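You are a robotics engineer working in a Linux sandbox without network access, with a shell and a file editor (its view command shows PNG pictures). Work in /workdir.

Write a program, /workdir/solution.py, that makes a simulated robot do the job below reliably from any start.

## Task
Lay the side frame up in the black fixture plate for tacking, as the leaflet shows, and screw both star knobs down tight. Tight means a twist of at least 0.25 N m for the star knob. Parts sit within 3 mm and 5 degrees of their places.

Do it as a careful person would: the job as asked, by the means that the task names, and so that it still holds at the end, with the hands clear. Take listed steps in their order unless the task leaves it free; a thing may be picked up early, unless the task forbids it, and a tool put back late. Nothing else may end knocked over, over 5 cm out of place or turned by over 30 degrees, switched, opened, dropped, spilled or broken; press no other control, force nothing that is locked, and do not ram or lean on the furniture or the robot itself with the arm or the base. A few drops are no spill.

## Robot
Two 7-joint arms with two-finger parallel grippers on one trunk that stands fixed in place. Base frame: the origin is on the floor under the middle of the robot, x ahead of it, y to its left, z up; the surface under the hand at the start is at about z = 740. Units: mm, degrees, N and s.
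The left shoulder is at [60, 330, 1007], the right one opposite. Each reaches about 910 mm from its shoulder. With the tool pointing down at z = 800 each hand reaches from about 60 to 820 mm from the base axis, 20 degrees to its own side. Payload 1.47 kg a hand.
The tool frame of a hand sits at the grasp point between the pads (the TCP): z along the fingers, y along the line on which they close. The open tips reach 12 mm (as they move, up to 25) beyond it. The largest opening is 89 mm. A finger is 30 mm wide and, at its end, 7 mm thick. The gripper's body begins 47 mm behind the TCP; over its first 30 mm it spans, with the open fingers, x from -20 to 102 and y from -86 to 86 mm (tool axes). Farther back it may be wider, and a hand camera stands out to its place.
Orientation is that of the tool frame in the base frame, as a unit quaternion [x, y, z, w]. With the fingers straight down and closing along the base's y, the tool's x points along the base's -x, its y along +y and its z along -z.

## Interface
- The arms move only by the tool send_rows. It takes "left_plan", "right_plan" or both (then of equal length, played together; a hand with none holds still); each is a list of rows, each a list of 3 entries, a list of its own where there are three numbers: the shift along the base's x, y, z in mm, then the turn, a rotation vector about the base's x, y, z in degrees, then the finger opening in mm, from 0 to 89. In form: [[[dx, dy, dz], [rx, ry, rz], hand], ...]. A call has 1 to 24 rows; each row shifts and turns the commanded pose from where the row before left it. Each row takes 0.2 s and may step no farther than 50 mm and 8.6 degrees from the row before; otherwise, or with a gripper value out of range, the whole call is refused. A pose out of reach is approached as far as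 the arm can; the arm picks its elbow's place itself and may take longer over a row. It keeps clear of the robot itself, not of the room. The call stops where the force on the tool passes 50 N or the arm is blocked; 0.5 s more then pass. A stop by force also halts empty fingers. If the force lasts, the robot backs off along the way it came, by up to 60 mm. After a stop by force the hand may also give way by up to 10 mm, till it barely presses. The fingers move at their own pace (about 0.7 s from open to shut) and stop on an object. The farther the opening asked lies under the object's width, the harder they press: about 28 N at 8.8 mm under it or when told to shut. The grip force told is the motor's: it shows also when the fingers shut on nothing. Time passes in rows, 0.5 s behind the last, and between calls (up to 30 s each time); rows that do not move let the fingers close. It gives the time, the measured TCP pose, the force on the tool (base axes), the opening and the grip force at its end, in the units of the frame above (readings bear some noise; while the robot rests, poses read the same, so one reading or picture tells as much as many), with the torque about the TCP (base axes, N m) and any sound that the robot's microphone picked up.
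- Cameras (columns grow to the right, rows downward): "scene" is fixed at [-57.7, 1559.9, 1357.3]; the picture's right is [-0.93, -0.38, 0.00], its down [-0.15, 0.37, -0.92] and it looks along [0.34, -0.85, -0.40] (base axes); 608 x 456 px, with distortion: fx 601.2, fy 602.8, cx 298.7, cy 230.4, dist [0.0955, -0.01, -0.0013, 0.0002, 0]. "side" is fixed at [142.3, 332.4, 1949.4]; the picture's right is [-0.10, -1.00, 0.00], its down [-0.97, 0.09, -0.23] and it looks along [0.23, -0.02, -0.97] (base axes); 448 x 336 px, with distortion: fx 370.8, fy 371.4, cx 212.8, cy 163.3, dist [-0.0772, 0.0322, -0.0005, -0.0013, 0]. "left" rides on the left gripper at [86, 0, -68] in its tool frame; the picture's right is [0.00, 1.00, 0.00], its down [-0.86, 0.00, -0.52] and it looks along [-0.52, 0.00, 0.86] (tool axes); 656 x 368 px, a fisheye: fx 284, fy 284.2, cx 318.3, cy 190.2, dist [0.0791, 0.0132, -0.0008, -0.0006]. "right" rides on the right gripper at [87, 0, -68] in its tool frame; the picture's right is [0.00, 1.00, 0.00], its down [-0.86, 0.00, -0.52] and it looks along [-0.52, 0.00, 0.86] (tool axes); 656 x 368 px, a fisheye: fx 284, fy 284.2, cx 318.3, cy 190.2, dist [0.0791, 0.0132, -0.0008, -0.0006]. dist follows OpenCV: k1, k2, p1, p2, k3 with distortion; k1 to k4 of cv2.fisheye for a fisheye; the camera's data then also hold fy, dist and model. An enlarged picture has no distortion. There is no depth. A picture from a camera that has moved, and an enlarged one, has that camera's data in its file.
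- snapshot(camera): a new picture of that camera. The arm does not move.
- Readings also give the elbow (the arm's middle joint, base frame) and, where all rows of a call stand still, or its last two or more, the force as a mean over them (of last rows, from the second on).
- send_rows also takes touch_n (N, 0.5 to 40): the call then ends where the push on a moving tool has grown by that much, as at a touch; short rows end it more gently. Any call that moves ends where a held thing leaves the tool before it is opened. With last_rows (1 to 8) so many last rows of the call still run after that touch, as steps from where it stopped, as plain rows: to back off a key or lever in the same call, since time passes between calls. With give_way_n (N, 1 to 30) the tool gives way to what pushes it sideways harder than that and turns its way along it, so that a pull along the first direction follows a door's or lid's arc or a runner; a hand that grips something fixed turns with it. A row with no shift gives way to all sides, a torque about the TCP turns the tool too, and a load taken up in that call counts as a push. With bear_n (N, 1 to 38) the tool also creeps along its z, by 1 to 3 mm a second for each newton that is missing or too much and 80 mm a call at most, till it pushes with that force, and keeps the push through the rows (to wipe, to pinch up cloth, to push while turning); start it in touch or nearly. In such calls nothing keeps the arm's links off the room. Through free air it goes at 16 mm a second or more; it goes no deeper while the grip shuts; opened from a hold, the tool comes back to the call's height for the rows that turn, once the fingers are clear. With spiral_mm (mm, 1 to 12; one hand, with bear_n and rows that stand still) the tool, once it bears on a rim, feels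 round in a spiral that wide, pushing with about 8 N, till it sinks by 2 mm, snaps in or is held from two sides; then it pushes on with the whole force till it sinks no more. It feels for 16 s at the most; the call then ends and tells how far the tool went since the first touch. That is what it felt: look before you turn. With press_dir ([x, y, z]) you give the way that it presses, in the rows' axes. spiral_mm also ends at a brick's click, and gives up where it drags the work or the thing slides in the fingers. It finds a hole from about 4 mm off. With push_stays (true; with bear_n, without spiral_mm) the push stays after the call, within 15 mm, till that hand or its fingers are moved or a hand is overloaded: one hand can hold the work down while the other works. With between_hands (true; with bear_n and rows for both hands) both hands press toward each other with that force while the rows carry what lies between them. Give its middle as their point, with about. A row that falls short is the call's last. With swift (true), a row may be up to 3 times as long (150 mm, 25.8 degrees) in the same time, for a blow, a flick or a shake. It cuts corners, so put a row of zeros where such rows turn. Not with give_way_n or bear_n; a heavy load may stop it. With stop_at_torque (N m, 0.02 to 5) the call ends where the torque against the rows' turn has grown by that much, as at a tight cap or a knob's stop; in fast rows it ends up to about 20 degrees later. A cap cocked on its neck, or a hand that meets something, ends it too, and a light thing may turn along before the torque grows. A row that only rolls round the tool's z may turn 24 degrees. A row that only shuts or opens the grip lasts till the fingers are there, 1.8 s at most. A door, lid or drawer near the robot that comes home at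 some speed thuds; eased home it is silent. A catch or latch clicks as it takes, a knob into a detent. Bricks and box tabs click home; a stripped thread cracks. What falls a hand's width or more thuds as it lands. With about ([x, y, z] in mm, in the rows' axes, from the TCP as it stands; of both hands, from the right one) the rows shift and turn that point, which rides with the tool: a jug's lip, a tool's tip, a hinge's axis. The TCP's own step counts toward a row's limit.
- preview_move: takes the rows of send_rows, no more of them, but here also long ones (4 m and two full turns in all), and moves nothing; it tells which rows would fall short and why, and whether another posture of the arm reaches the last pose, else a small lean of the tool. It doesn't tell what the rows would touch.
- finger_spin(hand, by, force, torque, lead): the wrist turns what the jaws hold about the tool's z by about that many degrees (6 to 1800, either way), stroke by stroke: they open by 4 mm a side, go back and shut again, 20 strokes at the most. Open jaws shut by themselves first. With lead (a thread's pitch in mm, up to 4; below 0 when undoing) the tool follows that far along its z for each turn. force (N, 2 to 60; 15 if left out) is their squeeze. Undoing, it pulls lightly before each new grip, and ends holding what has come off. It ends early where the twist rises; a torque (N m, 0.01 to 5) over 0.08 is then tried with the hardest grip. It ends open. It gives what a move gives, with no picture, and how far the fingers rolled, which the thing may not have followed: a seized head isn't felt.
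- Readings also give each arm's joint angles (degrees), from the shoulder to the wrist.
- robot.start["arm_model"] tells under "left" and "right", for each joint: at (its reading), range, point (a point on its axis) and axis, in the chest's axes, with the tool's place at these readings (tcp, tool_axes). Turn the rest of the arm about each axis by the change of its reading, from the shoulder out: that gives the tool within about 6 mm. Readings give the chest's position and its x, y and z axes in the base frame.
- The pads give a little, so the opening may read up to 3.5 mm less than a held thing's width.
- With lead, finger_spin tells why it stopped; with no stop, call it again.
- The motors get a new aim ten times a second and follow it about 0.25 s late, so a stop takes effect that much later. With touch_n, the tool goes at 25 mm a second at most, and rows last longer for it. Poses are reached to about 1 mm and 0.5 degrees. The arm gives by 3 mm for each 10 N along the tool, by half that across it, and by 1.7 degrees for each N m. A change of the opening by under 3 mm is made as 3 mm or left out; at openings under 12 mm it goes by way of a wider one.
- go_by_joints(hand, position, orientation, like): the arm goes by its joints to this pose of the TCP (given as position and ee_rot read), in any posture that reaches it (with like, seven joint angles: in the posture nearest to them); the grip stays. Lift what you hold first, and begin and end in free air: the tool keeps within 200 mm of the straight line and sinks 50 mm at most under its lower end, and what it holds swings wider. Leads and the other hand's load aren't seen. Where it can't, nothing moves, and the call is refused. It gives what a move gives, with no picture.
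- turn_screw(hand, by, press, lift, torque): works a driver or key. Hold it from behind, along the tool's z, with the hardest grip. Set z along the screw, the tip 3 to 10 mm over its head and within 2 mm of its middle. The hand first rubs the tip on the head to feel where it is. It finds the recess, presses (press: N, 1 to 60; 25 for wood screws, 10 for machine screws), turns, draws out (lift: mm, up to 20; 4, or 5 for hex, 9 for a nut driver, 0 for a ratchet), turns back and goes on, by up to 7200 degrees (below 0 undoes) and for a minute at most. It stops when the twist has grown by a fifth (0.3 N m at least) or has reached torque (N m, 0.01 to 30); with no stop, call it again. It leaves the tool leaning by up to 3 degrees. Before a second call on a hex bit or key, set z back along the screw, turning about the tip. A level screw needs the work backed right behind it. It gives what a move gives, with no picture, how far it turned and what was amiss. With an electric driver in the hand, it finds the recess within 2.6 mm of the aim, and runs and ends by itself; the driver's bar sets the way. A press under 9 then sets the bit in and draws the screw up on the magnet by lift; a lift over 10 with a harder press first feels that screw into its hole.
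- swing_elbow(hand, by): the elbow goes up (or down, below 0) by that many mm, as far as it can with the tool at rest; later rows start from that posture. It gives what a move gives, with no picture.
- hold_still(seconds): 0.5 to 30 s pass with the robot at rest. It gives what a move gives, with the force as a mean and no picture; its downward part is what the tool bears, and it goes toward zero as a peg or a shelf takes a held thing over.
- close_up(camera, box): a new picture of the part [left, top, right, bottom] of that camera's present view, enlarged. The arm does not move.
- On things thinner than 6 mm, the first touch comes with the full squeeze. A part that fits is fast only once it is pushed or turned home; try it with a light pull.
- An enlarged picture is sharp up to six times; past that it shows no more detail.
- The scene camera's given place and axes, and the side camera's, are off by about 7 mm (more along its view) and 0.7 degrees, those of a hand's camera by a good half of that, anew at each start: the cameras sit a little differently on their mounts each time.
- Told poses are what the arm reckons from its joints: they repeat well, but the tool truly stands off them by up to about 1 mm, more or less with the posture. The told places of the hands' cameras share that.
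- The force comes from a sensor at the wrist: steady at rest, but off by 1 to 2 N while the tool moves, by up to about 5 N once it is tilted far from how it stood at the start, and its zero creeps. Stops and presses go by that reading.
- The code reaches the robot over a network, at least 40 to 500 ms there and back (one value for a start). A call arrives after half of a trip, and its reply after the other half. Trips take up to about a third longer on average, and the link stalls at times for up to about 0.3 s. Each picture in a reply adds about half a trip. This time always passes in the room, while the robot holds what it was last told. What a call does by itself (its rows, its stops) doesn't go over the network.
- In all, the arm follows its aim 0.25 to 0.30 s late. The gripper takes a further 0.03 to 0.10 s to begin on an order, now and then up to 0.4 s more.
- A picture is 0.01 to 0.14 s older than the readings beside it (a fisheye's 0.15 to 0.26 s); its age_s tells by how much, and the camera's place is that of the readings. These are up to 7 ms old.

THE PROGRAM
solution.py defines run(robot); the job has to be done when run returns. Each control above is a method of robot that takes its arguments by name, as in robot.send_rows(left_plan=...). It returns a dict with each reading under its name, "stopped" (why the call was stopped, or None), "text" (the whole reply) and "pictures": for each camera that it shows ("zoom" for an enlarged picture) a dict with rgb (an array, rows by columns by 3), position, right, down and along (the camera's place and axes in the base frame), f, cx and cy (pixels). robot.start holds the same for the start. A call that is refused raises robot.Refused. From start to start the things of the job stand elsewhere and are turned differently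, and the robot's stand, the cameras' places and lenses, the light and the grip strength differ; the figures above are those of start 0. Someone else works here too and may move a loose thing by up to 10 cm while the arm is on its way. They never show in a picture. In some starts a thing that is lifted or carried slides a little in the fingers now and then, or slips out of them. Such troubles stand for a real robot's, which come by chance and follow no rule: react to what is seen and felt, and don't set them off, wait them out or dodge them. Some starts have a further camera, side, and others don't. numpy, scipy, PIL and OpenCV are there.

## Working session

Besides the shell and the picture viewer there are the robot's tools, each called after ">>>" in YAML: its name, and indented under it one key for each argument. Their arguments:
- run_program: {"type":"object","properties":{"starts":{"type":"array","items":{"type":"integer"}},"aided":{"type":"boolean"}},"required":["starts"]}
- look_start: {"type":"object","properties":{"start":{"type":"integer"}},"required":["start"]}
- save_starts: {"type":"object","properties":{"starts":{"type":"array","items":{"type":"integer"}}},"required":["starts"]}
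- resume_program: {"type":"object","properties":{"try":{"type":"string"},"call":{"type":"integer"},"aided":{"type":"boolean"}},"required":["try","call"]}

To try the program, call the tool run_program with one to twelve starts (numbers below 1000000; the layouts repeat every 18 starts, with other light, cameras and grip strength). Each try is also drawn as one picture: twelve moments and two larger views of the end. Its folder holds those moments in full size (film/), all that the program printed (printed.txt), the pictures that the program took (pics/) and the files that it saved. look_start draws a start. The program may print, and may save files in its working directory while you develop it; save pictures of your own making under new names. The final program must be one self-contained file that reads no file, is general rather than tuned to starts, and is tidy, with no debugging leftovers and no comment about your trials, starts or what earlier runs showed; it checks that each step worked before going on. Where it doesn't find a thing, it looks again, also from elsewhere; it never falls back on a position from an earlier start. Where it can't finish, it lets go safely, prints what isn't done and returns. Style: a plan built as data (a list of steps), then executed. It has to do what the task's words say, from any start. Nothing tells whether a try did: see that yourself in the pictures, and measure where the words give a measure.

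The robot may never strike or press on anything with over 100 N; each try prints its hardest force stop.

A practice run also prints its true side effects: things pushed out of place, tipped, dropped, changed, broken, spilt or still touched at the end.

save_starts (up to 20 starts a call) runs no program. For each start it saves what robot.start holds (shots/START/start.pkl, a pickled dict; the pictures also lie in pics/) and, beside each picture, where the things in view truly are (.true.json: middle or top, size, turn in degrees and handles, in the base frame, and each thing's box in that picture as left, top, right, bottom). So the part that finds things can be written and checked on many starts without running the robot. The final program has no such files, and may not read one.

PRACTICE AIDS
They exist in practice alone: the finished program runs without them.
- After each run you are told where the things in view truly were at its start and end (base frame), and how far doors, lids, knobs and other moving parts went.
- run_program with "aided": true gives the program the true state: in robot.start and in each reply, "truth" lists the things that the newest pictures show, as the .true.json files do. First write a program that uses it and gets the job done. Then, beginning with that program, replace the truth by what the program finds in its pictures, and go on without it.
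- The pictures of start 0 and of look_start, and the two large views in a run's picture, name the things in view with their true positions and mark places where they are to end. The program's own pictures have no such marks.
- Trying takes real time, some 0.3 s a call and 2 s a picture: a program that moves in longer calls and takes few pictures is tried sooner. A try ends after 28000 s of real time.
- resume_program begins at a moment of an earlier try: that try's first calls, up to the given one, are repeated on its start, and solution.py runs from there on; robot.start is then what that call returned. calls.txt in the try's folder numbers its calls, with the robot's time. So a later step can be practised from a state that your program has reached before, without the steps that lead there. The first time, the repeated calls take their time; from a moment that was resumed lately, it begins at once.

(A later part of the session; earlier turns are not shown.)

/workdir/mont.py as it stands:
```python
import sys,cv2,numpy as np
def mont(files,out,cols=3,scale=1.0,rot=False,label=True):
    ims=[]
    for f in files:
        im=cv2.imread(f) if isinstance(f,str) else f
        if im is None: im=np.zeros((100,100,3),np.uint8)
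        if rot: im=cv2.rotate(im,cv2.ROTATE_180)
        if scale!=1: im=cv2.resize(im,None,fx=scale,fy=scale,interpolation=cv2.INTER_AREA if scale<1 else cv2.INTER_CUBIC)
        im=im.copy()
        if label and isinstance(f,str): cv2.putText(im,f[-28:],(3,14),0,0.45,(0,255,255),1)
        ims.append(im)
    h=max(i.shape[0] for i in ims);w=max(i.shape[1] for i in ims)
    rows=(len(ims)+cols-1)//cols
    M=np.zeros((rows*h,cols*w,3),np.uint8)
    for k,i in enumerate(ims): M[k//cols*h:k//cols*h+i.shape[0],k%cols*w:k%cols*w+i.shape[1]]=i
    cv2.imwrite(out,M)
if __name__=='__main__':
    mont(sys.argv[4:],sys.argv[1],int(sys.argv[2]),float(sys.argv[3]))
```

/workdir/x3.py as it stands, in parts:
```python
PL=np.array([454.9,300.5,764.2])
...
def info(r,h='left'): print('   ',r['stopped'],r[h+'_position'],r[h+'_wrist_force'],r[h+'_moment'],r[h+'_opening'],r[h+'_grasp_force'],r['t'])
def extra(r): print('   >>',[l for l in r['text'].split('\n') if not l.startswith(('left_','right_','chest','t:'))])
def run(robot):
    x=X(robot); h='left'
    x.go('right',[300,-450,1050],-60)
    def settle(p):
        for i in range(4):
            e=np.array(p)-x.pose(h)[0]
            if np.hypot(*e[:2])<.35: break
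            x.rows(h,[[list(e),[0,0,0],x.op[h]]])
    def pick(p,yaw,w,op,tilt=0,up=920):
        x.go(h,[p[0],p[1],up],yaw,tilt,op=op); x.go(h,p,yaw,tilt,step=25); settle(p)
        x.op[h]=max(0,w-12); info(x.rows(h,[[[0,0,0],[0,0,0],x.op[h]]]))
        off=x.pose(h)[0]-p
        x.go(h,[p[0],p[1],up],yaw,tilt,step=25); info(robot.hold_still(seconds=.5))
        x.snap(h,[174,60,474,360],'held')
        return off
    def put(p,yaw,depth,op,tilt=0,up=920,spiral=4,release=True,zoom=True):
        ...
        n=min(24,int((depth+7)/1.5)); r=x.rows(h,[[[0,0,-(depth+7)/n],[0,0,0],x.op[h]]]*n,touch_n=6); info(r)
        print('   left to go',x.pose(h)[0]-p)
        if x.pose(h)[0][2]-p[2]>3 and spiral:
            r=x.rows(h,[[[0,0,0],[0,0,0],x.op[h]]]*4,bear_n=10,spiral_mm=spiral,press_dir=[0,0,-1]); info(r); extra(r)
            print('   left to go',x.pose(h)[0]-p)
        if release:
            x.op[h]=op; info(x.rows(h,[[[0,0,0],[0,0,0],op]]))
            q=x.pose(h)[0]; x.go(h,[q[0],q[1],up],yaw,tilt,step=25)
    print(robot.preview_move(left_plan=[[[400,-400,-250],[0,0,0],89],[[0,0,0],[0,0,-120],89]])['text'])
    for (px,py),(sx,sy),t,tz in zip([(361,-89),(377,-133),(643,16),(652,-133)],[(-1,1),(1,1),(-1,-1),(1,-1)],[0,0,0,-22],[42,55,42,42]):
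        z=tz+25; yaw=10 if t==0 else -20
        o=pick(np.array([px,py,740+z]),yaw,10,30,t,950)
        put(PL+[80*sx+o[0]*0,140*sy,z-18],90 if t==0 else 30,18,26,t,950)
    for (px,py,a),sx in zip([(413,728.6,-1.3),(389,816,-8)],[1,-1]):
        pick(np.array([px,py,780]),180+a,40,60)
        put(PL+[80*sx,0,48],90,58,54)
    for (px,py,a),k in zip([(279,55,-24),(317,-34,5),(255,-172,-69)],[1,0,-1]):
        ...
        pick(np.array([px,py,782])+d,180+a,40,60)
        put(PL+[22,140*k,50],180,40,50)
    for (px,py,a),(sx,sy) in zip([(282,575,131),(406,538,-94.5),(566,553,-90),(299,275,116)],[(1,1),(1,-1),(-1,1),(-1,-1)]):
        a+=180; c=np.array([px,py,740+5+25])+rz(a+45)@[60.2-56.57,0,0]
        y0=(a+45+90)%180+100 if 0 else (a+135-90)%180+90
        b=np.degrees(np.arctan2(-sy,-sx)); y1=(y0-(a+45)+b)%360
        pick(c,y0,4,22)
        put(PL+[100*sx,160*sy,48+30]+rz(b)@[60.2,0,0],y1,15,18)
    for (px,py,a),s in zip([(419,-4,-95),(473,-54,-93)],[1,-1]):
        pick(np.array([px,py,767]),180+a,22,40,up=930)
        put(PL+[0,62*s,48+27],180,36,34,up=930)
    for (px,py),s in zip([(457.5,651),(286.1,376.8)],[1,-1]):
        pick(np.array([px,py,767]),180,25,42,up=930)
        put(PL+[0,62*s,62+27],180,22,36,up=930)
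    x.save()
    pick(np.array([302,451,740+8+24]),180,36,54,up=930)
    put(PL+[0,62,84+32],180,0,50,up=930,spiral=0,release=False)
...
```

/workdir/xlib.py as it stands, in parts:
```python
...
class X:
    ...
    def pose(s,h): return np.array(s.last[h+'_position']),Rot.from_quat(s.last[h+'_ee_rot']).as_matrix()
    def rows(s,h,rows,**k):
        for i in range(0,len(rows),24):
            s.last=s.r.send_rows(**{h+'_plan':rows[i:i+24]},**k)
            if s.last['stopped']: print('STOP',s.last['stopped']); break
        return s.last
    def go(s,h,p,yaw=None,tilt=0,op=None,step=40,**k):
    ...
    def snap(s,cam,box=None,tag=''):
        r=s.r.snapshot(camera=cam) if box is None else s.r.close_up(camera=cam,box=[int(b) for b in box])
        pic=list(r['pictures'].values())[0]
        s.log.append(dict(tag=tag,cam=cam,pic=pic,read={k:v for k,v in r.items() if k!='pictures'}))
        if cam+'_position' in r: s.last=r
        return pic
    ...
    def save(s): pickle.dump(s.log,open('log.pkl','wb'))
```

```bash
cd /workdir; grep -v "^STOP" runs/006_start0/printed.txt | sed 's/the force on the tool changed by as much as was asked; the commanded pose now lies on the row.s line, as far along as the tool got/TOUCH/' | cut -c1-330 | awk 'NR<=62 || !/^left go/' | head -110;  python3 mont.py tmp/a.png 6 0.5 $(ls runs/006_start0/pics/*zoom.png)
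```

```text
right go [ 300 -450 1050] -60 0 err [ 0.1 -1.1 -0.9] [ 0.31  0.08 -0.  ] [12.8, -48.3, -26.2, 137.8, -18.9, 87.7, -124.5] [0.1, 0.6, 0.2] 88.7
left hand would fall short: row 1, 2 (row 1: the arm is stretched; short by 148.0 mm and 0.0 degrees; no clear posture reaches the last pose from here)
left go [361 -89 950] 10 0 err [-0.8 -0.3  0.2] [-0.24  0.09 -0.13] [75.8, 10.2, -22.9, 108.2, 4.7, 62.4, -119.2] [0.1, -0.1, 0.3] 29.9
left go [361 -89 807] 10 0 err [ 0.1  0.6 -0.6] [ 0.25 -0.21 -0.02] [77.4, 23.5, -24.2, 117.1, 13.6, 42.2, -125.2] [-0.1, 0.1, -0.1] 29.9
    None [361.6, -89.1, 807.2] [0.0, -0.1, 0.0] [-0.01, -0.02, 0.0] 9.6 27.5 14.4
left go [361 -89 950] 10 0 err [-0.5  0.3  0.4] [-0.12  0.1  -0.02] [77.3, 10.4, -24.6, 108.0, 5.1, 62.6, -119.4] [-0.2, 0.0, -0.8] 9.6
    None [360.4, -88.7, 950.1] [-0.1, 0.0, -0.9] [0.01, -0.03, 0.0] 9.6 27.9 18.0
left go [374.9 440.5 950. ] 90 0 err [-0.6 -0.3  0. ] [-0.08  0.41  0.16] [34.9, -38.7, -46.9, 142.7, -29.3, 69.1, -83.3] [-0.1, 0.0, -0.7] 9.6
left go [374.9 440.5 835.2] 90 0 err [ 0.  -0.3 -0.4] [ 0.08 -0.08  0.16] [40.7, -25.8, -62.8, 153.3, -33.8, 44.2, -83.8] [0.2, 0.0, -0.9] 9.6
    stopped in row 16 (left hand): TOUCH [374.8, 440.5, 814.2] [-0.5, 0.1, 0.9] [0.03, 0.01, 0.0] 9.6 27.8 28.8
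   left to go [-0.1  0.   1. ]
    None [374.8, 440.5, 814.2] [0.0, -0.1, 0.0] [0.02, -0.01, 0.0] 25.5 0.0 30.0
left go [374.8 440.5 950. ] 90 0 err [0.3 0.1 0. ] [-0.   -0.16 -0.16] [34.1, -38.8, -46.4, 143.1, -29.1, 68.5, -83.9] [-0.2, 0.1, 0.0] 25.5
left go [ 377 -133  950] 10 0 err [-0.2  0.3 -1. ] [ 0.12 -0.1  -0.02] [77.8, 19.9, -25.9, 96.4, 9.2, 65.9, -120.5] [0.0, 0.0, -0.1] 29.6
left go [ 377 -133  820] 10 0 err [-0.6 -0.4  0.8] [ 0.01 -0.11  0.1 ] [76.1, 29.3, -22.9, 105.1, 14.6, 48.4, -123.9] [-0.2, 0.1, -0.1] 29.6
    None [377.2, -133.1, 820.0] [-0.2, 0.0, 0.1] [-0.01, -0.04, 0.0] 9.9 27.6 40.9
left go [ 377 -133  950] 10 0 err [0.2 0.4 0.4] [-0.25  0.21  0.1 ] [75.2, 19.5, -23.1, 96.3, 8.6, 65.9, -120.2] [-0.2, 0.0, -0.8] 9.9
    None [377.1, -132.6, 950.2] [-0.3, 0.1, -0.8] [-0.01, -0.06, 0.0] 9.9 28.0 44.5
left go [534.9 440.5 950. ] 90 0 err [-0.3  0.3  0.5] [ 0.16 -0.32  0.  ] [46.9, 8.5, -62.5, 114.9, 8.5, 61.2, -109.5] [-0.1, 0.0, -0.8] 9.9
left go [534.9 440.5 848.2] 90 0 err [ 0.  -0.9 -0.7] [ 0.    0.32 -0.16] [37.6, 20.5, -53.0, 121.5, 22.0, 48.3, -118.9] [-0.1, 0.1, -0.9] 9.9
    stopped in row 16 (left hand): TOUCH [535.1, 440.5, 827.1] [-0.5, 0.1, 0.0] [-0.03, -0.05, 0.0] 9.9 28.1 56.7
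   left to go [0.2 0.  0.9]
    None [535.1, 440.5, 827.1] [-0.3, 0.1, -0.1] [-0.02, -0.04, 0.0] 25.5 0.0 58.0
left go [535.1 440.5 950. ] 90 0 err [-0.5  0.7  0. ] [ 0.    0.   -0.16] [41.6, 7.7, -57.0, 114.6, 7.3, 61.3, -108.8] [-0.1, 0.1, -0.2] 26.1
left go [643  16 950] 10 0 err [ 1.2 -1.1 -0.9] [0.1  0.12 0.21] [42.3, 45.2, -26.0, 57.7, 18.3, 80.8, -149.5] [0.0, -0.2, -0.1] 29.6
left go [643  16 807] 10 0 err [-0.2  0.5  0.3] [-0.09 -0.24  0.21] [44.5, 50.5, -24.8, 73.0, 21.7, 60.8, -152.5] [0.0, 0.0, 0.1] 29.9
    None [643.1, 16.0, 807.1] [-0.2, 0.2, -0.1] [0.0, -0.03, 0.0] 9.6 28.3 70.1
left go [643  16 950] 10 0 err [-0.3 -0.3  0. ] [-0.02  0.23  0.1 ] [42.6, 44.5, -26.1, 58.9, 18.3, 80.3, -149.8] [0.1, 0.1, -0.8] 9.6
    None [642.7, 15.7, 949.8] [-0.1, 0.2, -0.8] [-0.03, -0.01, 0.0] 9.6 28.3 73.7
left go [374.9 160.5 950. ] 90 0 err [ 1.   0.3 -0.4] [-0.08 -0.08  0.16] [64.3, -24.8, -33.1, 140.0, -14.9, 61.8, -49.0] [-0.1, 0.1, -0.6] 9.6
left go [374.9 160.5 835.2] 90 0 err [-0.2  0.5  0.3] [0.08 0.24 0.16] [65.6, -10.3, -38.2, 150.0, -10.1, 38.8, -54.1] [-0.2, -0.2, -0.5] 9.6
    stopped in row 14 (left hand): TOUCH [375.4, 160.6, 816.6] [-0.4, -0.2, 0.2] [0.01, -0.04, 0.0] 9.6 27.7 87.8
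   left to go [0.5 0.1 3.4]
    stopped in row 4 (left hand): it sank and bears again, or is held from two sides; the commanded pose is now the measured one [373.0, 159.8, 816.9] [0.6, 0.3, -0.1] [-0.01, -0.03, -0.01] 9.6 28.2 95.1
   >> ["left joints allow a turn about the tool's z of: [160.0, -230.0]", 'the left tool went since the first touch: [-2.4, -0.7, 0.2]', 'stopped in row 4 (left hand): it sank and bears again, or is held from two sides; the commanded pose is now the measured one']
   left to go [-1.9 -0.7  3.7]
    None [372.9, 159.8, 816.9] [-0.1, 0.1, -0.1] [-0.02, -0.03, 0.0] 25.5 0.0 96.3
left go [372.9 159.8 950. ] 90 0 err [ 0.  -0.3 -0.3] [ 0.16  0.16 -0.32] [62.7, -24.5, -31.1, 140.2, -14.1, 62.0, -49.6] [-0.3, -0.3, -0.1] 25.5
left go [ 652 -133  950] -20 -22 err [-0.5  0.2  0.5] [-0.15  0.16  0.39] [48.3, 45.3, -14.4, 62.4, 3.7, 52.5, -161.4] [0.0, 0.6, 0.0] 29.6
left go [ 652 -133  807] -20 -22 err [ 0.3  0.2 -0.8] [ 0.14 -0.03 -0.03] [48.6, 54.5, -13.8, 70.8, 4.7, 35.1, -160.9] [-0.1, 0.3, -0.3] 29.6
    None [651.5, -133.2, 806.3] [-0.3, 0.4, 0.1] [-0.05, -0.02, -0.02] 9.9 27.3 109.0
left go [ 652 -133  950] -20 -22 err [  0.4   0.  -59.1] [ 0.14 -0.03 -0.03] [49.4, 48.0, -15.3, 67.9, 4.9, 44.5, -161.8] [-0.3, 0.2, -0.1] 0.0
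    None [652.5, -133.4, 891.4] [-0.1, 0.2, 0.2] [-0.03, 0.0, -0.02] 0.0 23.0 112.0
left go [534.9 160.5 950. ] 30 -22 err [-0.9  0.5  0.3] [ 0.18 -0.04  0.14] [67.0, -0.5, -41.2, 124.8, -26.3, 45.9, -107.1] [-0.2, 0.0, -0.5] 0.0
left go [534.9 160.5 835.2] 30 -22 err [ 0.8 -0.3  0.2] [-0.17 -0.13  0.18] [65.2, 15.4, -41.8, 131.6, -18.4, 25.2, -108.3] [-0.4, 0.4, 0.0] 0.0
    None [534.6, 161.0, 810.4] [-0.1, 0.3, -0.2] [-0.04, -0.01, -0.02] 0.0 23.0 126.0
   left to go [-0.3  0.5 -2.8]
    None [535.0, 160.6, 810.4] [-0.2, 0.2, 0.0] [-0.03, -0.03, -0.02] 26.1 0.0 127.4
left go [535.  160.6 950. ] 30 -22 err [-0.2  0.3  0.1] [-0.11 -0.11 -0.14] [66.4, -0.5, -40.7, 124.9, -26.0, 45.5, -107.7] [-0.1, 0.2, -0.2] 26.1
left go [413.  728.6 920. ] 178.7 0 err [ 0.9  0.2 -0.6] [-0.35 -0.34 -0.08] [6.7, 29.1, -64.9, 105.2, 29.6, 64.9, -70.2] [-0.2, 0.2, 0.3] 60.0
left go [413.  728.6 780. ] 178.7 0 err [-0.2 -0.2 -0.2] [-0.11  0.12  0.27] [-1.8, 41.1, -51.8, 111.1, 42.9, 49.5, -77.7] [-0.1, -0.1, 0.2] 60.0
    None [413.1, 728.3, 780.0] [-0.3, -0.5, 0.1] [0.02, -0.1, -0.01] 40.0 27.9 138.8
left go [413.  728.6 920. ] 178.7 0 err [-0.3  0.2  0. ] [ 0.    0.   -0.08] [6.8, 28.5, -64.6, 105.6, 28.5, 64.3, -69.5] [-0.2, 0.1, -3.8] 40.0
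    None [412.7, 728.8, 919.7] [-0.2, 0.0, -3.8] [0.0, -0.03, -0.01] 40.0 28.3 142.4
left go [534.9 300.5 920. ] 90 0 err [ 0.9 -0.4 -0.3] [ 0.24 -0.24 -0.16] [59.1, 7.5, -57.1, 120.1, 7.4, 55.9, -92.1] [-0.3, -0.1, -3.8] 40.0
left go [534.9 300.5 874.2] 90 0 err [ 0.1  0.9 -0.2] [ 0.16 -0.   -0.16] [55.7, 13.0, -54.0, 123.5, 13.8, 49.6, -96.7] [0.0, 0.0, -3.5] 40.0
    None [535.1, 299.8, 809.9] [-0.6, -1.3, -0.2] [0.34, 0.01, 0.07] 40.0 28.1 156.2
   left to go [ 0.2 -0.7 -2.3]
    None [535.0, 300.3, 808.9] [0.1, 0.1, 0.0] [-0.01, 0.01, 0.0] 53.6 0.1 157.4
left go [535.  300.3 920. ] 90 0 err [-0.4  0.5  0. ] [ 0.    0.   -0.08] [56.9, 6.8, -54.8, 120.2, 6.8, 56.0, -91.6] [-0.3, 0.3, 0.0] 53.6
left go [389 816 920] 172 0 err [ 0.3 -0.7 -0.4] [-0.11  0.01 -0.02] [-11.4, 39.4, -59.8, 90.2, 35.4, 71.4, -85.3] [-0.3, -0.1, 0.3] 59.7
left go [389 816 780] 172 0 err [-1.1  0.1 -0.3] [ 0.33 -0.14 -0.02] [-14.7, 50.1, -51.6, 97.0, 46.2, 56.2, -91.5] [-0.1, -0.2, 0.1] 59.7
    None [388.5, 815.4, 780.1] [-0.2, 1.0, 0.2] [-0.06, -0.05, -0.04] 40.0 28.1 171.6
    None [389.5, 816.4, 919.7] [-0.1, -0.2, -3.3] [0.03, -0.01, 0.0] 40.0 28.3 175.1
    stopped in row 24 (left hand): TOUCH [375.1, 300.7, 813.4] [-0.4, 0.3, -2.6] [-0.13, -0.06, 0.0] 40.0 28.0 191.2
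   left to go [0.2 0.2 1.2]
    None [375.2, 300.7, 813.5] [-0.4, 0.4, 0.3] [-0.06, -0.05, 0.0] 53.6 0.0 192.5
    None [299.0, 45.9, 782.4] [-0.5, 0.1, 0.0] [-0.04, -0.12, 0.01] 40.0 28.3 202.4
    None [298.6, 46.2, 920.1] [-0.5, -0.1, -1.5] [0.0, -0.1, 0.0] 40.0 27.7 206.0
    stopped in row 24 (left hand): TOUCH [477.8, 440.7, 815.3] [-0.7, -0.2, 0.1] [0.02, -0.08, 0.0] 40.0 27.8 217.8
   left to go [0.9 0.2 1.1]
    None [477.9, 440.7, 815.3] [-0.4, 0.0, 0.3] [0.0, -0.05, 0.0] 50.5 0.0 219.0
    None [339.0, -31.9, 782.5] [-0.3, -0.4, 0.3] [0.02, -0.1, 0.01] 40.0 28.2 228.2
    None [338.7, -31.8, 919.8] [-0.4, 0.1, -1.4] [0.0, -0.09, 0.0] 40.0 27.9 231.8
    stopped in row 23 (left hand): TOUCH [477.7, 300.6, 815.4] [-0.5, 0.4, -0.1] [-0.03, -0.03, -0.01] 40.0 27.8 242.8
   left to go [0.8 0.1 1.2]
    None [477.7, 300.6, 815.5] [-0.6, 0.1, 0.0] [-0.01, -0.09, 0.0] 50.5 0.1 244.0
    None [262.8, -192.6, 781.8] [-0.2, 0.2, 0.0] [-0.06, -0.05, 0.0] 40.0 28.0 254.7
    None [262.6, -192.8, 920.4] [-0.6, 0.1, -1.5] [-0.05, -0.1, 0.0] 40.0 28.1 258.2
    stopped in row 24 (left hand): TOUCH [477.7, 160.2, 815.1] [-0.9, 0.0, 0.4] [0.01, -0.12, 0.01] 40.0 27.6 273.9
   left to go [ 0.8 -0.3  0.9]
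    None [477.7, 160.2, 815.1] [-0.5, 0.0, 0.0] [-0.01, -0.06, 0.0] 50.5 0.1 275.2
    None [286.2, 574.4, 769.7] [-0.4, 0.0, -0.1] [-0.02, -0.06, 0.01] 4.1 25.7 288.8
    None [285.1, 574.4, 920.3] [-0.4, 0.1, -0.5] [-0.01, -0.06, 0.01] 4.1 25.8 292.6
    stopped in row 14 (left hand): TOUCH [512.8, 417.3, 842.8] [-0.5, -0.4, 1.0] [0.05, -0.06, 0.01] 4.1 26.0 304.6
   left to go [ 0.46782823 -0.63217177  0.6       ]
    None [512.5, 417.5, 842.9] [-0.3, -0.1, 0.3] [0.01, -0.05, 0.01] 18.0 0.0 305.8
    None [404.0, 541.2, 769.2] [-0.4, 0.1, 0.0] [0.0, -0.06, 0.02] 4.1 25.8 318.7
    None [403.3, 540.1, 920.5] [-0.3, -0.1, -0.7] [0.02, -0.03, 0.0] 4.1 25.6 322.4
    stopped in row 14 (left hand): TOUCH [512.8, 183.2, 842.2] [-0.7, 0.1, 0.7] [0.0, -0.04, 0.01] 4.1 25.7 336.1
   left to go [0.46782823 0.13217177 0.        ]
    None [512.9, 183.2, 842.5] [-0.2, 0.2, 0.8] [0.02, -0.07, 0.01] 18.0 0.1 337.3
    None [563.1, 555.4, 770.1] [-0.3, -0.1, 0.0] [0.01, -0.06, 0.01] 4.1 25.4 346.1
    None [564.0, 554.9, 920.5] [-0.4, 0.0, -0.6] [-0.01, -0.06, 0.01] 4.1 25.6 349.6
    stopped in row 14 (left hand): TOUCH [397.5, 418.2, 843.4] [-0.6, 0.0, 0.0] [-0.05, -0.06, 0.01] 4.1 25.7 365.6
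   left to go [0.03217177 0.26782823 1.2       ]
    None [397.5, 418.2, 843.3] [-0.5, 0.0, -0.2] [-0.01, -0.07, 0.01] 18.0 0.0 366.8
Traceback (most recent call last):
  File "solution.py", line 98, in run
    pick(c,y0,4,22)
    ~~~~^^^^^^^^^^^
  File "solution.py", line 64, in pick
    x.go(h,[p[0],p[1],up],yaw,tilt,op=op); x.go(h,p,yaw,tilt,step=25); settle(p)
                                                                       ~~~~~~^^^
  File "solution.py", line 62, in settle
    x.rows(h,[[list(e),[0,0,0],x.op[h]]])
```

View /workdir/tmp/a.png

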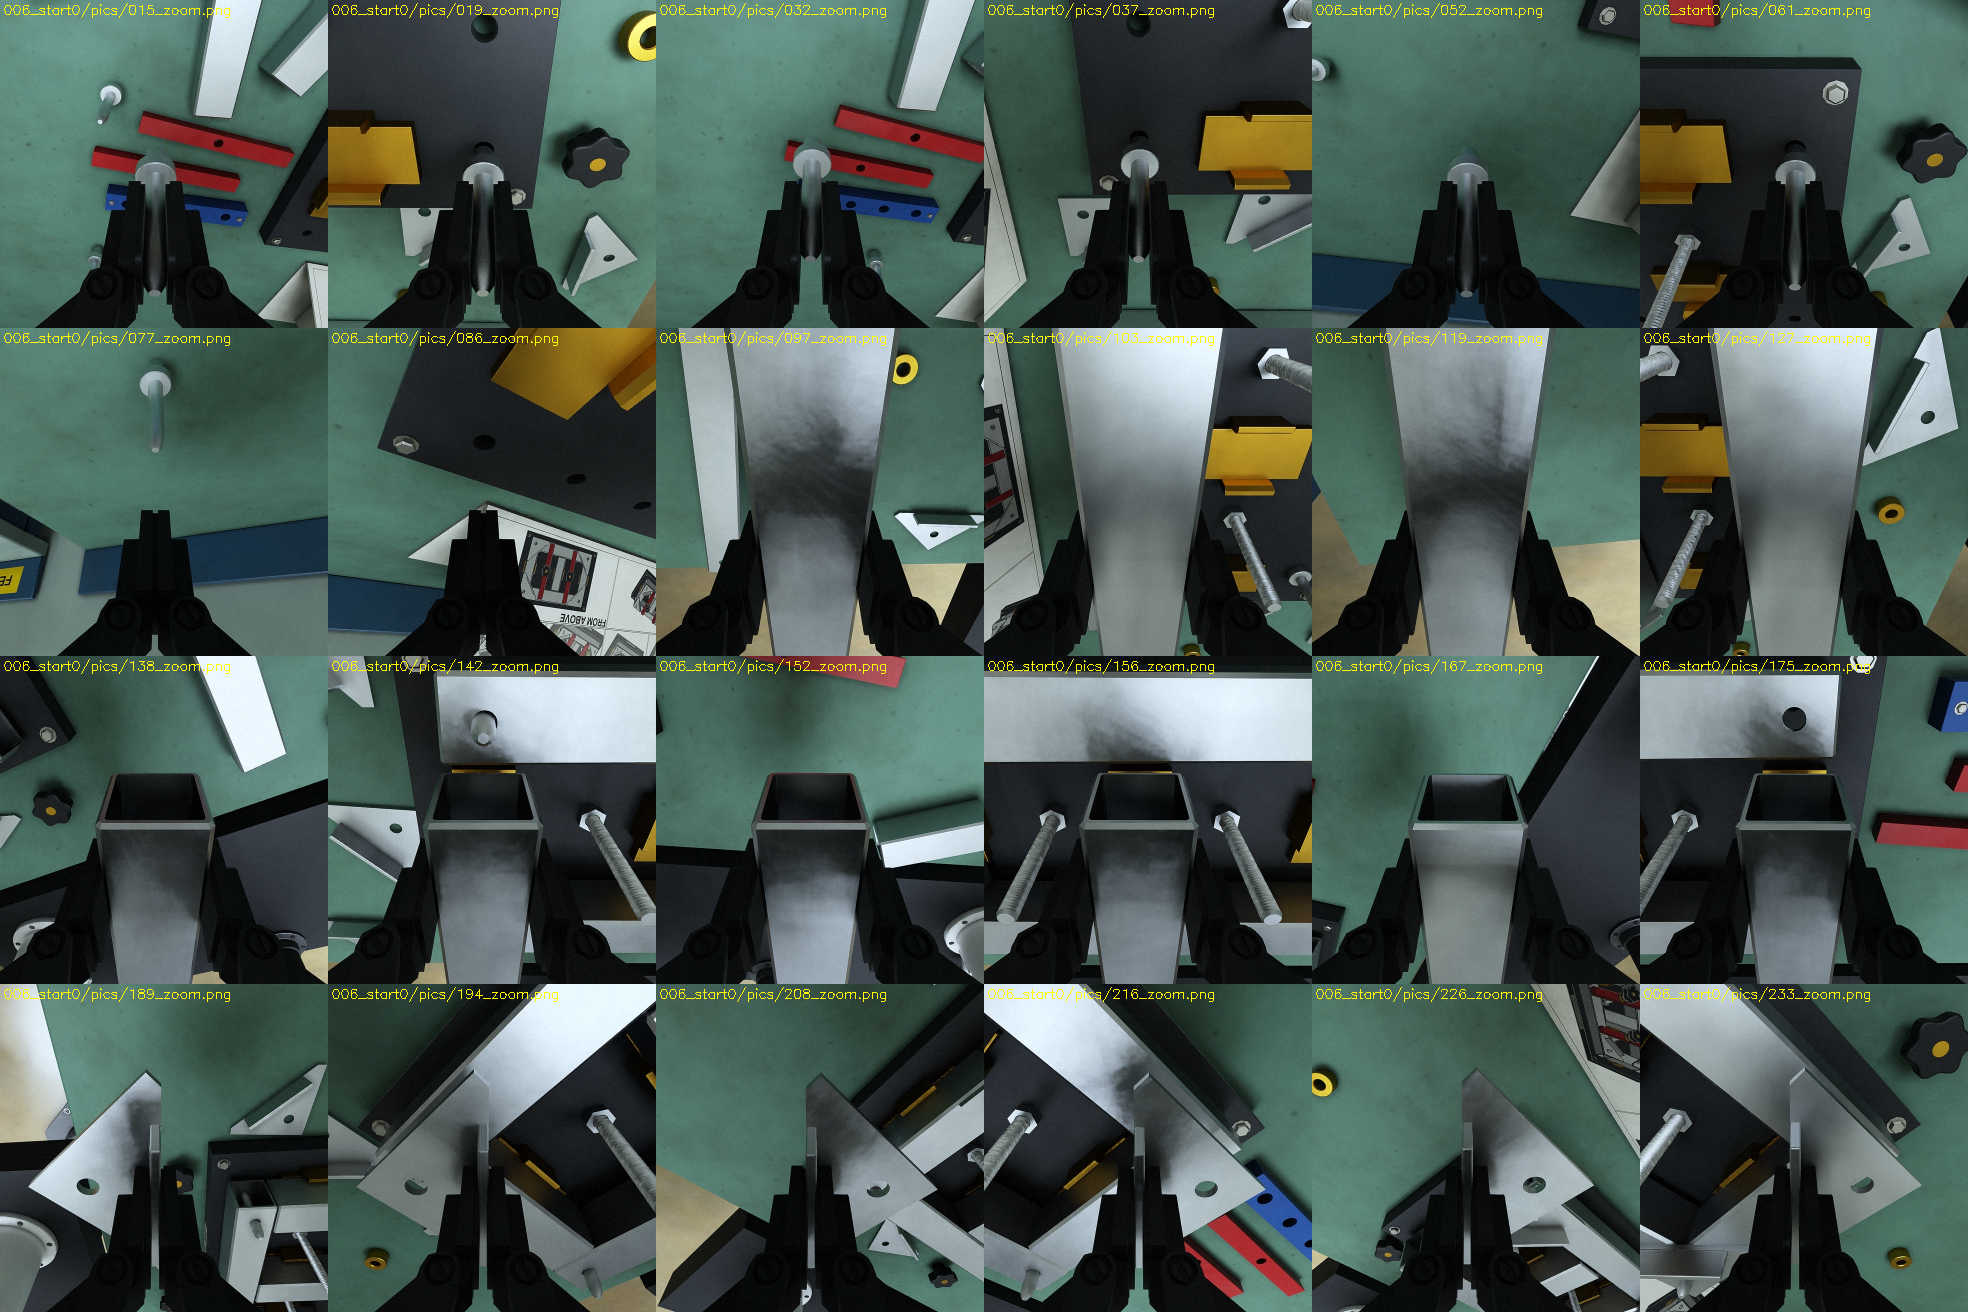

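```bash
cd /workdir; grep "^STOP" runs/006_start0/printed.txt | sort | uniq -c | cut -c1-250 | grep -v "as was asked"; tail -8 runs/006_start0/calls.txt | cut -c1-150; sed -n 54,62p runs/006_start0/calls.txt | cut -c1-150
python3 - <<'E'
s=open('x3.py').read()
a=s.index("    print(robot.preview_move"); b=s.index("    for (px,py,a),s in zip([(419")
s=s[:a]+'''    x.yaw['left']=251; x.op['left']=40
    def up():
        r=robot.swing_elbow(hand=h,by=300); x.last=r; print('elbow',r['left_joint angles'],r['left_elbow'],r['left_position'],r['t']); extra(r)
    x.go(h,[400,274,950],251); up(); up()
    for p in [(205,340),(227,400),(256,272),(233,237),(240,480),(212,-148)]:
        p0,R0=x.pose(h)
        for dy in (-160,-70,20):
            print(p,251+dy,robot.preview_move(left_plan=[[[0,0,0],[0,0,dy],40],[[p[0]-p0[0],p[1]-p0[1],-50],[0,0,0],40],[[0,0,-133],[0,0,0],40]])['text'])
'''+s[b:]
s=s.replace("    x.go('right',[300,-450,1050],-60)\n","").replace("x.go(h,[p[0],p[1],up],yaw,tilt,op=op);","x.go(h,[p[0],p[1],up],yaw,tilt,op=op); robot.swing_elbow(hand=h,by=300);")
s+='''    pick(np.array([285.3,168.7,740+8+24]),180,36,54,up=930)
    put(PL+[0,-62,84+32],40,0,50,up=930,spiral=0,release=False)
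    for i in range(9):
        r=x.rows(h,[[[0,0,0],[0,0,-20],x.op[h]]]*0+[[[0,0,0],[0,0,20],50]]*15); info(r)
        r=x.rows(h,[[[0,0,0],[0,0,0],24]]); info(r)
        r=x.rows(h,[[[0,0,-1.25/15],[0,0,-20],24]]*15,stop_at_torque=.3); info(r); extra(r)
        if r['stopped']: break
        r=x.rows(h,[[[0,0,0],[0,0,0],50]])
    x.snap(h,[174,60,474,360],'spun')
    x.save()
'''
open('x4.py','w').write(s)
E
cat xlib.py x4.py > solution.py
```

```text
      1 STOP stopped in row 4 (left hand): it sank and bears again, or is held from two sides; the commanded pose is now the measured one
      1 STOP stopped in row 4 (left hand): the held thing left the tool; the commanded pose is now the measured one
195 361.4 s send_rows
196 361.8 s close_up
197 365.6 s send_rows
198 366.8 s send_rows
199 368.7 s send_rows
200 374.3 s send_rows
201 375.8 s send_rows
202 377.2 s send_rows
54 105.5 s send_rows
55 106.6 s send_rows
56 107.7 s send_rows
57 109.0 s send_rows
58 110.6 s send_rows
59 112.0 s hold_still
60 112.3 s close_up
61 115.3 s send_rows
62 117.3 s send_rows
```

>>> resume_program:
  try: "006_start0"
  call: 201

```text
start 0: the program ran to its end; ended at 824 s after 163 calls; force stops 0; side effects: fx knob1 is still touched; picture: runs/007_start0/film.png
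truly, at the start (base frame, mm): locating pin middle [652.0, -133.0, 782.0], turned 151.0 degrees; corner gusset middle [282.0, 575.0, 751.0], turned 131.0 degrees; locating pin middle [377.0, -133.0, 782.0], turned -85.0 degrees; corner gusset middle [406.0, 538.0, 751.0], turned -94.0 degrees; locating pin middle [643.0, 16.0, 782.0], turned 176.0 degrees; corner gusset middle [566.0, 553.0, 751.0], turned -90.0 degrees; locating pin middle [361.0, -89.0, 782.0], turned 118.0 degrees; corner gusset middle [299.0, 275.0, 751.0], turned 116.0 degrees; short cross tube middle [279.0, 55.0, 760.0], turned -24.0 degrees; short cross tube middle [317.0, -34.0, 760.0], turned 5.0 degrees; short cross tube middle [255.0, -172.0, 760.0], turned -69.0 degrees; drilled rail middle [389.0, 816.0, 760.0], turned 172.0 degrees; clamp bar middle [419.0, -4.0, 747.0], turned -95.0 degrees; thrust collar middle [457.0, 650.0, 746.0], turned 3.0 degrees; drilled rail middle [413.0, 728.0, 760.0], turned -1.0 degrees; clamp bar middle [473.0, -54.0, 747.0], turned -93.0 degrees
truly, at the end (base frame, mm): locating pin middle [654.0, -134.0, 782.0], turned 144.0 degrees; corner gusset middle [515.0, 420.0, 824.0], turned 0.0 degrees; locating pin middle [535.0, 440.0, 789.0], turned -6.0 degrees; corner gusset middle [519.0, 178.0, 823.0], turned -90.0 degrees; locating pin middle [375.0, 160.0, 789.0], turned -105.0 degrees; corner gusset middle [395.0, 421.0, 824.0], turned 90.0 degrees; locating pin middle [375.0, 440.0, 789.0], turned -162.0 degrees; corner gusset middle [299.0, 275.0, 751.0], turned 116.0 degrees; short cross tube middle [456.0, 441.0, 793.0], turned 0.0 degrees; short cross tube middle [456.0, 300.0, 793.0], turned 0.0 degrees; short cross tube middle [456.0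, 160.0, 793.0], turned -1.0 degrees; drilled rail middle [375.0, 300.0, 793.0], turned 90.0 degrees; clamp bar middle [455.0, 363.0, 819.0], turned 0.0 degrees; thrust collar middle [455.0, 363.0, 832.0], turned 4.0 degrees; drilled rail middle [536.0, 300.0, 789.0], turned -90.0 degrees; clamp bar middle [455.0, 239.0, 818.0], turned 0.0 degrees
.7, 0.8] [0.02, -0.08, 0.02] 40.3 27.6 758.1
    None [454.4, 237.6, 875.5] [-1.7, -3.0, 2.2] [-0.03, -0.06, 0.04] 40.3 27.5 761.9
   >> ["left joints allow a turn about the tool's z of: [40.0, -350.0]"]
    None [454.4, 238.7, 875.0] [-0.5, -0.3, -0.1] [0.05, -0.09, 0.02] 49.9 0.0 767.0
    None [454.2, 238.4, 875.0] [-0.9, -1.1, 0.7] [-0.03, -0.08, 0.02] 40.3 27.8 768.4
    None [454.5, 237.9, 873.8] [0.9, -3.6, 0.3] [0.05, -0.08, 0.06] 40.3 27.9 772.3
   >> ["left joints allow a turn about the tool's z of: [40.0, -350.0]"]
    None [454.7, 238.7, 873.5] [-0.9, -0.2, 0.2] [0.03, -0.14, 0.02] 49.9 0.0 777.4
    None [454.2, 238.4, 873.4] [-1.1, -1.2, 0.6] [0.0, -0.07, 0.03] 40.0 27.7 778.7
    None [454.4, 238.0, 872.1] [0.9, -3.2, 0.6] [0.02, -0.09, 0.05] 40.0 27.9 782.5
   >> ["left joints allow a turn about the tool's z of: [40.0, -350.0]"]
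    None [454.7, 239.0, 872.5] [-0.2, 0.2, 0.2] [-0.02, -0.04, 0.02] 49.9 0.0 787.5
    None [454.1, 238.5, 872.5] [-1.6, -2.0, 0.6] [-0.08, -0.07, 0.03] 40.0 27.5 788.8
    None [454.3, 237.7, 871.4] [-3.0, -2.3, 5.0] [-0.05, -0.13, 0.06] 40.0 28.2 792.6
   >> ["left joints allow a turn about the tool's z of: [40.0, -350.0]"]
    None [454.6, 238.9, 870.5] [-0.6, -0.4, -0.1] [0.07, -0.1, 0.02] 49.9 0.0 798.1
    None [454.5, 238.5, 870.6] [-0.6, -1.1, 0.4] [-0.01, -0.07, 0.05] 40.0 27.9 799.4
    None [454.9, 237.9, 869.2] [0.6, -3.4, 0.5] [0.0, -0.1, 0.06] 40.0 28.0 803.2
   >> ["left joints allow a turn about the tool's z of: [40.0, -350.0]"]
    None [454.5, 238.5, 869.5] [-0.8, -0.3, 0.4] [0.04, -0.14, 0.02] 49.6 0.0 808.3
    None [454.6, 238.2, 869.5] [-1.2, -1.4, 0.6] [0.03, -0.09, 0.03] 40.0 27.9 809.6
    None [454.5, 238.0, 868.2] [-0.4, -1.7, 4.3] [-0.01, -0.06, 0.06] 40.0 27.8 813.4
   >> ["left joints allow a turn about the tool's z of: [40.0, -350.0]"]
    None [454.3, 238.5, 867.9] [-0.5, -0.2, 0.0] [0.03, -0.1, 0.03] 49.6 0.0 819.0
    None [454.0, 238.3, 868.0] [-1.2, -2.0, 0.7] [0.0, -0.08, 0.04] 39.7 27.7 820.3
STOP stopped in row 9 (left hand): the torque grew by the amount asked; the commanded pose is now the measured one
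    stopped in row 9 (left hand): the torque grew by the amount asked; the commanded pose is now the measured one [455.5, 238.2, 867.3] [-0.5, -0.3, 0.9] [-0.03, -0.07, -0.17] 38.3 27.6 822.9
   >> ["left joints allow a turn about the tool's z of: [190.0, -200.0]", 'stopped in row 9 (left hand): the torque grew by the amount asked; the commanded pose is now the measured one']
```

```bash
cd /workdir; grep -v "^STOP\|^left go" runs/007_start0/printed.txt | sed 's/the force on the tool changed by as much as was asked; the commanded pose now lies on the row.s line, as far along as the tool got/TOUCH/' | cut -c1-420 | head -64;  python3 mont.py tmp/a.png 6 0.5 $(ls runs/007_start0/pics/*zoom.png | tail -17)
```

```text
elbow [166.4, 25.0, -159.2, 142.4, 9.9, 61.5, 71.8] [-11.9, 292.8, 1293.0] [400.2, 275.1, 949.7] 379.6
   >> ['left hand out of reach, approached as far as the arm can: row 1']
elbow [166.3, 25.0, -159.1, 142.4, 10.0, 61.6, 71.7] [-12.9, 293.1, 1293.0] [400.2, 274.8, 950.1] 380.7
   >> ['left hand out of reach, approached as far as the arm can: row 1']
(205, 340) 91 left hand would fall short: row 3 (row 3: the arm would meet the robot's body; short by 91.0 mm and 0.0 degrees; another posture of the arm reaches the last pose)
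(205, 340) 181 left hand would fall short: row 3 (row 3: the arm would meet the robot's body; short by 90.0 mm and 0.0 degrees; another posture of the arm reaches the last pose)
(205, 340) 271 left hand would fall short: row 3 (row 3: the arm would meet the robot's body; short by 90.0 mm and 0.0 degrees; another posture of the arm reaches the last pose)
(227, 400) 91 left hand would fall short: row 3 (row 3: the arm would meet the robot's body; short by 62.0 mm and 0.0 degrees; another posture of the arm reaches the last pose)
(227, 400) 181 left hand would fall short: row 3 (row 3: the arm would meet the robot's body; short by 61.0 mm and 0.0 degrees; another posture of the arm reaches the last pose)
(227, 400) 271 left hand would fall short: row 3 (row 3: the arm would meet the robot's body; short by 60.0 mm and 0.0 degrees; another posture of the arm reaches the last pose)
(256, 272) 91 left hand would fall short: row 3 (row 3: the arm would meet the robot's body; short by 19.0 mm and 0.0 degrees; another posture of the arm reaches the last pose)
(256, 272) 181 left hand would fall short: row 3 (row 3: the arm would meet the robot's body; short by 18.0 mm and 0.0 degrees; another posture of the arm reaches the last pose)
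(256, 272) 271 left hand would fall short: row 3 (row 3: the arm would meet the robot's body; short by 21.0 mm and 0.0 degrees; another posture of the arm reaches the last pose)
(233, 237) 91 left hand would fall short: row 3 (row 3: the arm would meet the robot's body; short by 58.0 mm and 0.0 degrees; another posture of the arm reaches the last pose)
(233, 237) 181 left hand would fall short: row 3 (row 3: the arm would meet the robot's body; short by 55.0 mm and 0.0 degrees; another posture of the arm reaches the last pose)
(233, 237) 271 left hand would fall short: row 3 (row 3: the arm would meet the robot's body; short by 58.0 mm and 0.0 degrees; another posture of the arm reaches the last pose)
(240, 480) 91 every row is in reach
(240, 480) 181 every row is in reach
(240, 480) 271 every row is in reach
(212, -148) 91 every row is in reach
(212, -148) 181 every row is in reach
(212, -148) 271 every row is in reach
    None [419.0, -4.0, 767.1] [-0.5, 0.2, 0.4] [0.0, -0.06, -0.01] 22.0 27.9 397.0
    None [418.8, -4.1, 930.3] [-0.4, -0.1, -1.7] [0.01, -0.06, 0.02] 22.0 27.8 400.7
    stopped in row 24 (left hand): TOUCH [455.4, 362.7, 839.4] [-0.5, -0.2, 1.1] [-0.01, 0.1, 0.01] 22.0 27.8 416.8
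   left to go [0.5 0.2 0.2]
    None [455.4, 362.7, 839.4] [-0.4, -0.3, -0.1] [0.04, -0.06, 0.01] 33.6 0.1 418.0
    None [473.2, -54.0, 767.6] [-0.2, 0.1, 0.3] [-0.05, -0.05, 0.0] 22.0 28.3 428.3
    None [474.1, -54.0, 929.5] [-0.3, -0.2, -1.7] [0.03, -0.05, 0.01] 22.0 28.3 432.0
    stopped in row 24 (left hand): TOUCH [455.0, 238.8, 840.7] [-0.2, 0.3, 0.4] [0.01, -0.14, 0.04] 22.0 27.9 445.9
   left to go [0.1 0.3 1.5]
    None [455.0, 238.7, 840.7] [-0.3, -0.1, 0.1] [-0.01, -0.06, 0.01] 33.6 0.1 447.2
    None [457.6, 650.8, 766.0] [-0.3, 0.1, 0.0] [0.0, -0.04, 0.01] 24.9 27.7 457.9
    None [457.4, 650.8, 930.3] [-0.3, -0.2, -0.3] [0.03, -0.06, 0.01] 24.9 28.0 461.7
    None [455.0, 362.9, 852.7] [-1.2, -0.2, 2.7] [0.01, -0.02, 0.02] 24.9 27.7 475.8
   left to go [ 0.1  0.4 -0.5]
    None [454.9, 362.6, 850.7] [-0.5, 0.0, 0.1] [-0.01, -0.08, 0.01] 36.0 0.1 477.0
    None [286.0, 377.0, 767.8] [-0.6, 0.2, 0.0] [-0.02, -0.1, 0.01] 24.4 27.3 486.0
    None [285.9, 376.7, 929.8] [-0.6, 0.1, -0.4] [-0.02, -0.11, 0.01] 24.4 28.1 489.8
    stopped in row 19 (left hand): TOUCH [455.4, 238.6, 853.0] [0.0, -1.3, 0.7] [-0.01, -0.05, 0.02] 24.4 28.3 503.8
   left to go [ 0.5  0.1 -0.2]
    None [454.7, 239.0, 853.3] [-0.5, 0.1, -0.1] [-0.02, -0.09, 0.02] 35.7 0.1 505.1
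    None [302.5, 451.2, 771.8] [-0.1, 0.4, 0.2] [-0.02, -0.04, 0.01] 42.0 27.8 518.6
    None [301.2, 451.0, 929.2] [-0.4, 0.1, -0.6] [-0.01, -0.07, 0.01] 42.0 28.2 522.3
    stopped in row 4 (left hand): TOUCH [454.7, 362.3, 879.8] [0.4, 0.1, 0.5] [0.15, -0.01, -0.02] 42.0 28.3 528.8
   left to go [-0.2 -0.2 -0.4]
    None [454.1, 362.1, 876.3] [-0.6, 0.2, 0.1] [-0.02, -0.1, 0.0] 61.2 0.0 592.6
   >> ['fingers rolled: 1040.0', 'strokes: 7']
    None [454.5, 362.1, 874.0] [-0.7, -0.4, -0.2] [0.06, -0.12, 0.01] 61.2 0.1 656.6
   >> ['fingers rolled: 900.0', 'strokes: 6']
    the twist at the wrist rose to the torque asked for [455.0, 362.5, 872.1] [-0.6, -0.3, 0.1] [0.04, -0.11, 0.02] 61.5 0.1 701.7
   >> ['fingers rolled: 363.0', 'strokes: 5', 'stopped: the twist at the wrist rose to the torque asked for']
    None [285.0, 168.7, 771.2] [-0.8, -0.3, 0.1] [0.05, -0.1, 0.01] 41.2 27.7 714.6
    None [285.0, 168.7, 930.6] [-0.6, -0.3, -0.2] [0.04, -0.1, 0.01] 41.2 28.2 718.4
    stopped in row 4 (left hand): TOUCH [455.2, 238.3, 879.3] [-0.3, -0.4, 1.5] [0.07, -0.06, 0.01] 40.3 27.9 731.6
   left to go [ 0.3 -0.2 -0.9]
    None [455.1, 238.5, 879.2] [0.0, -0.4, 0.0] [0.04, -0.04, 0.01] 49.9 0.0 735.4
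    None [454.8, 238.1, 879.3] [-1.1, -1.5, 0.9] [0.0, -0.07, 0.0] 40.9 27.8 736.8
    None [455.1, 238.3, 878.0] [0.3, -4.0, 1.4] [0.02, -0.08, 0.05] 40.9 27.9 740.7
   >> ["left joints allow a turn about the tool's z of: [40.0, -350.0]"]
    None [454.6, 238.7, 877.7] [-0.6, 0.0, 0.0] [0.0, -0.12, 0.01] 50.5 0.0 746.2
    None [454.6, 238.4, 877.9] [-0.9, -0.7, 0.7] [0.01, -0.11, 0.01] 40.3 28.2 747.8
    None [454.6, 237.9, 876.8] [0.6, -2.9, 0.7] [-0.01, -0.08, 0.06] 40.3 27.8 751.8
   >> ["left joints allow a turn about the tool's z of: [40.0, -350.0]"]
```

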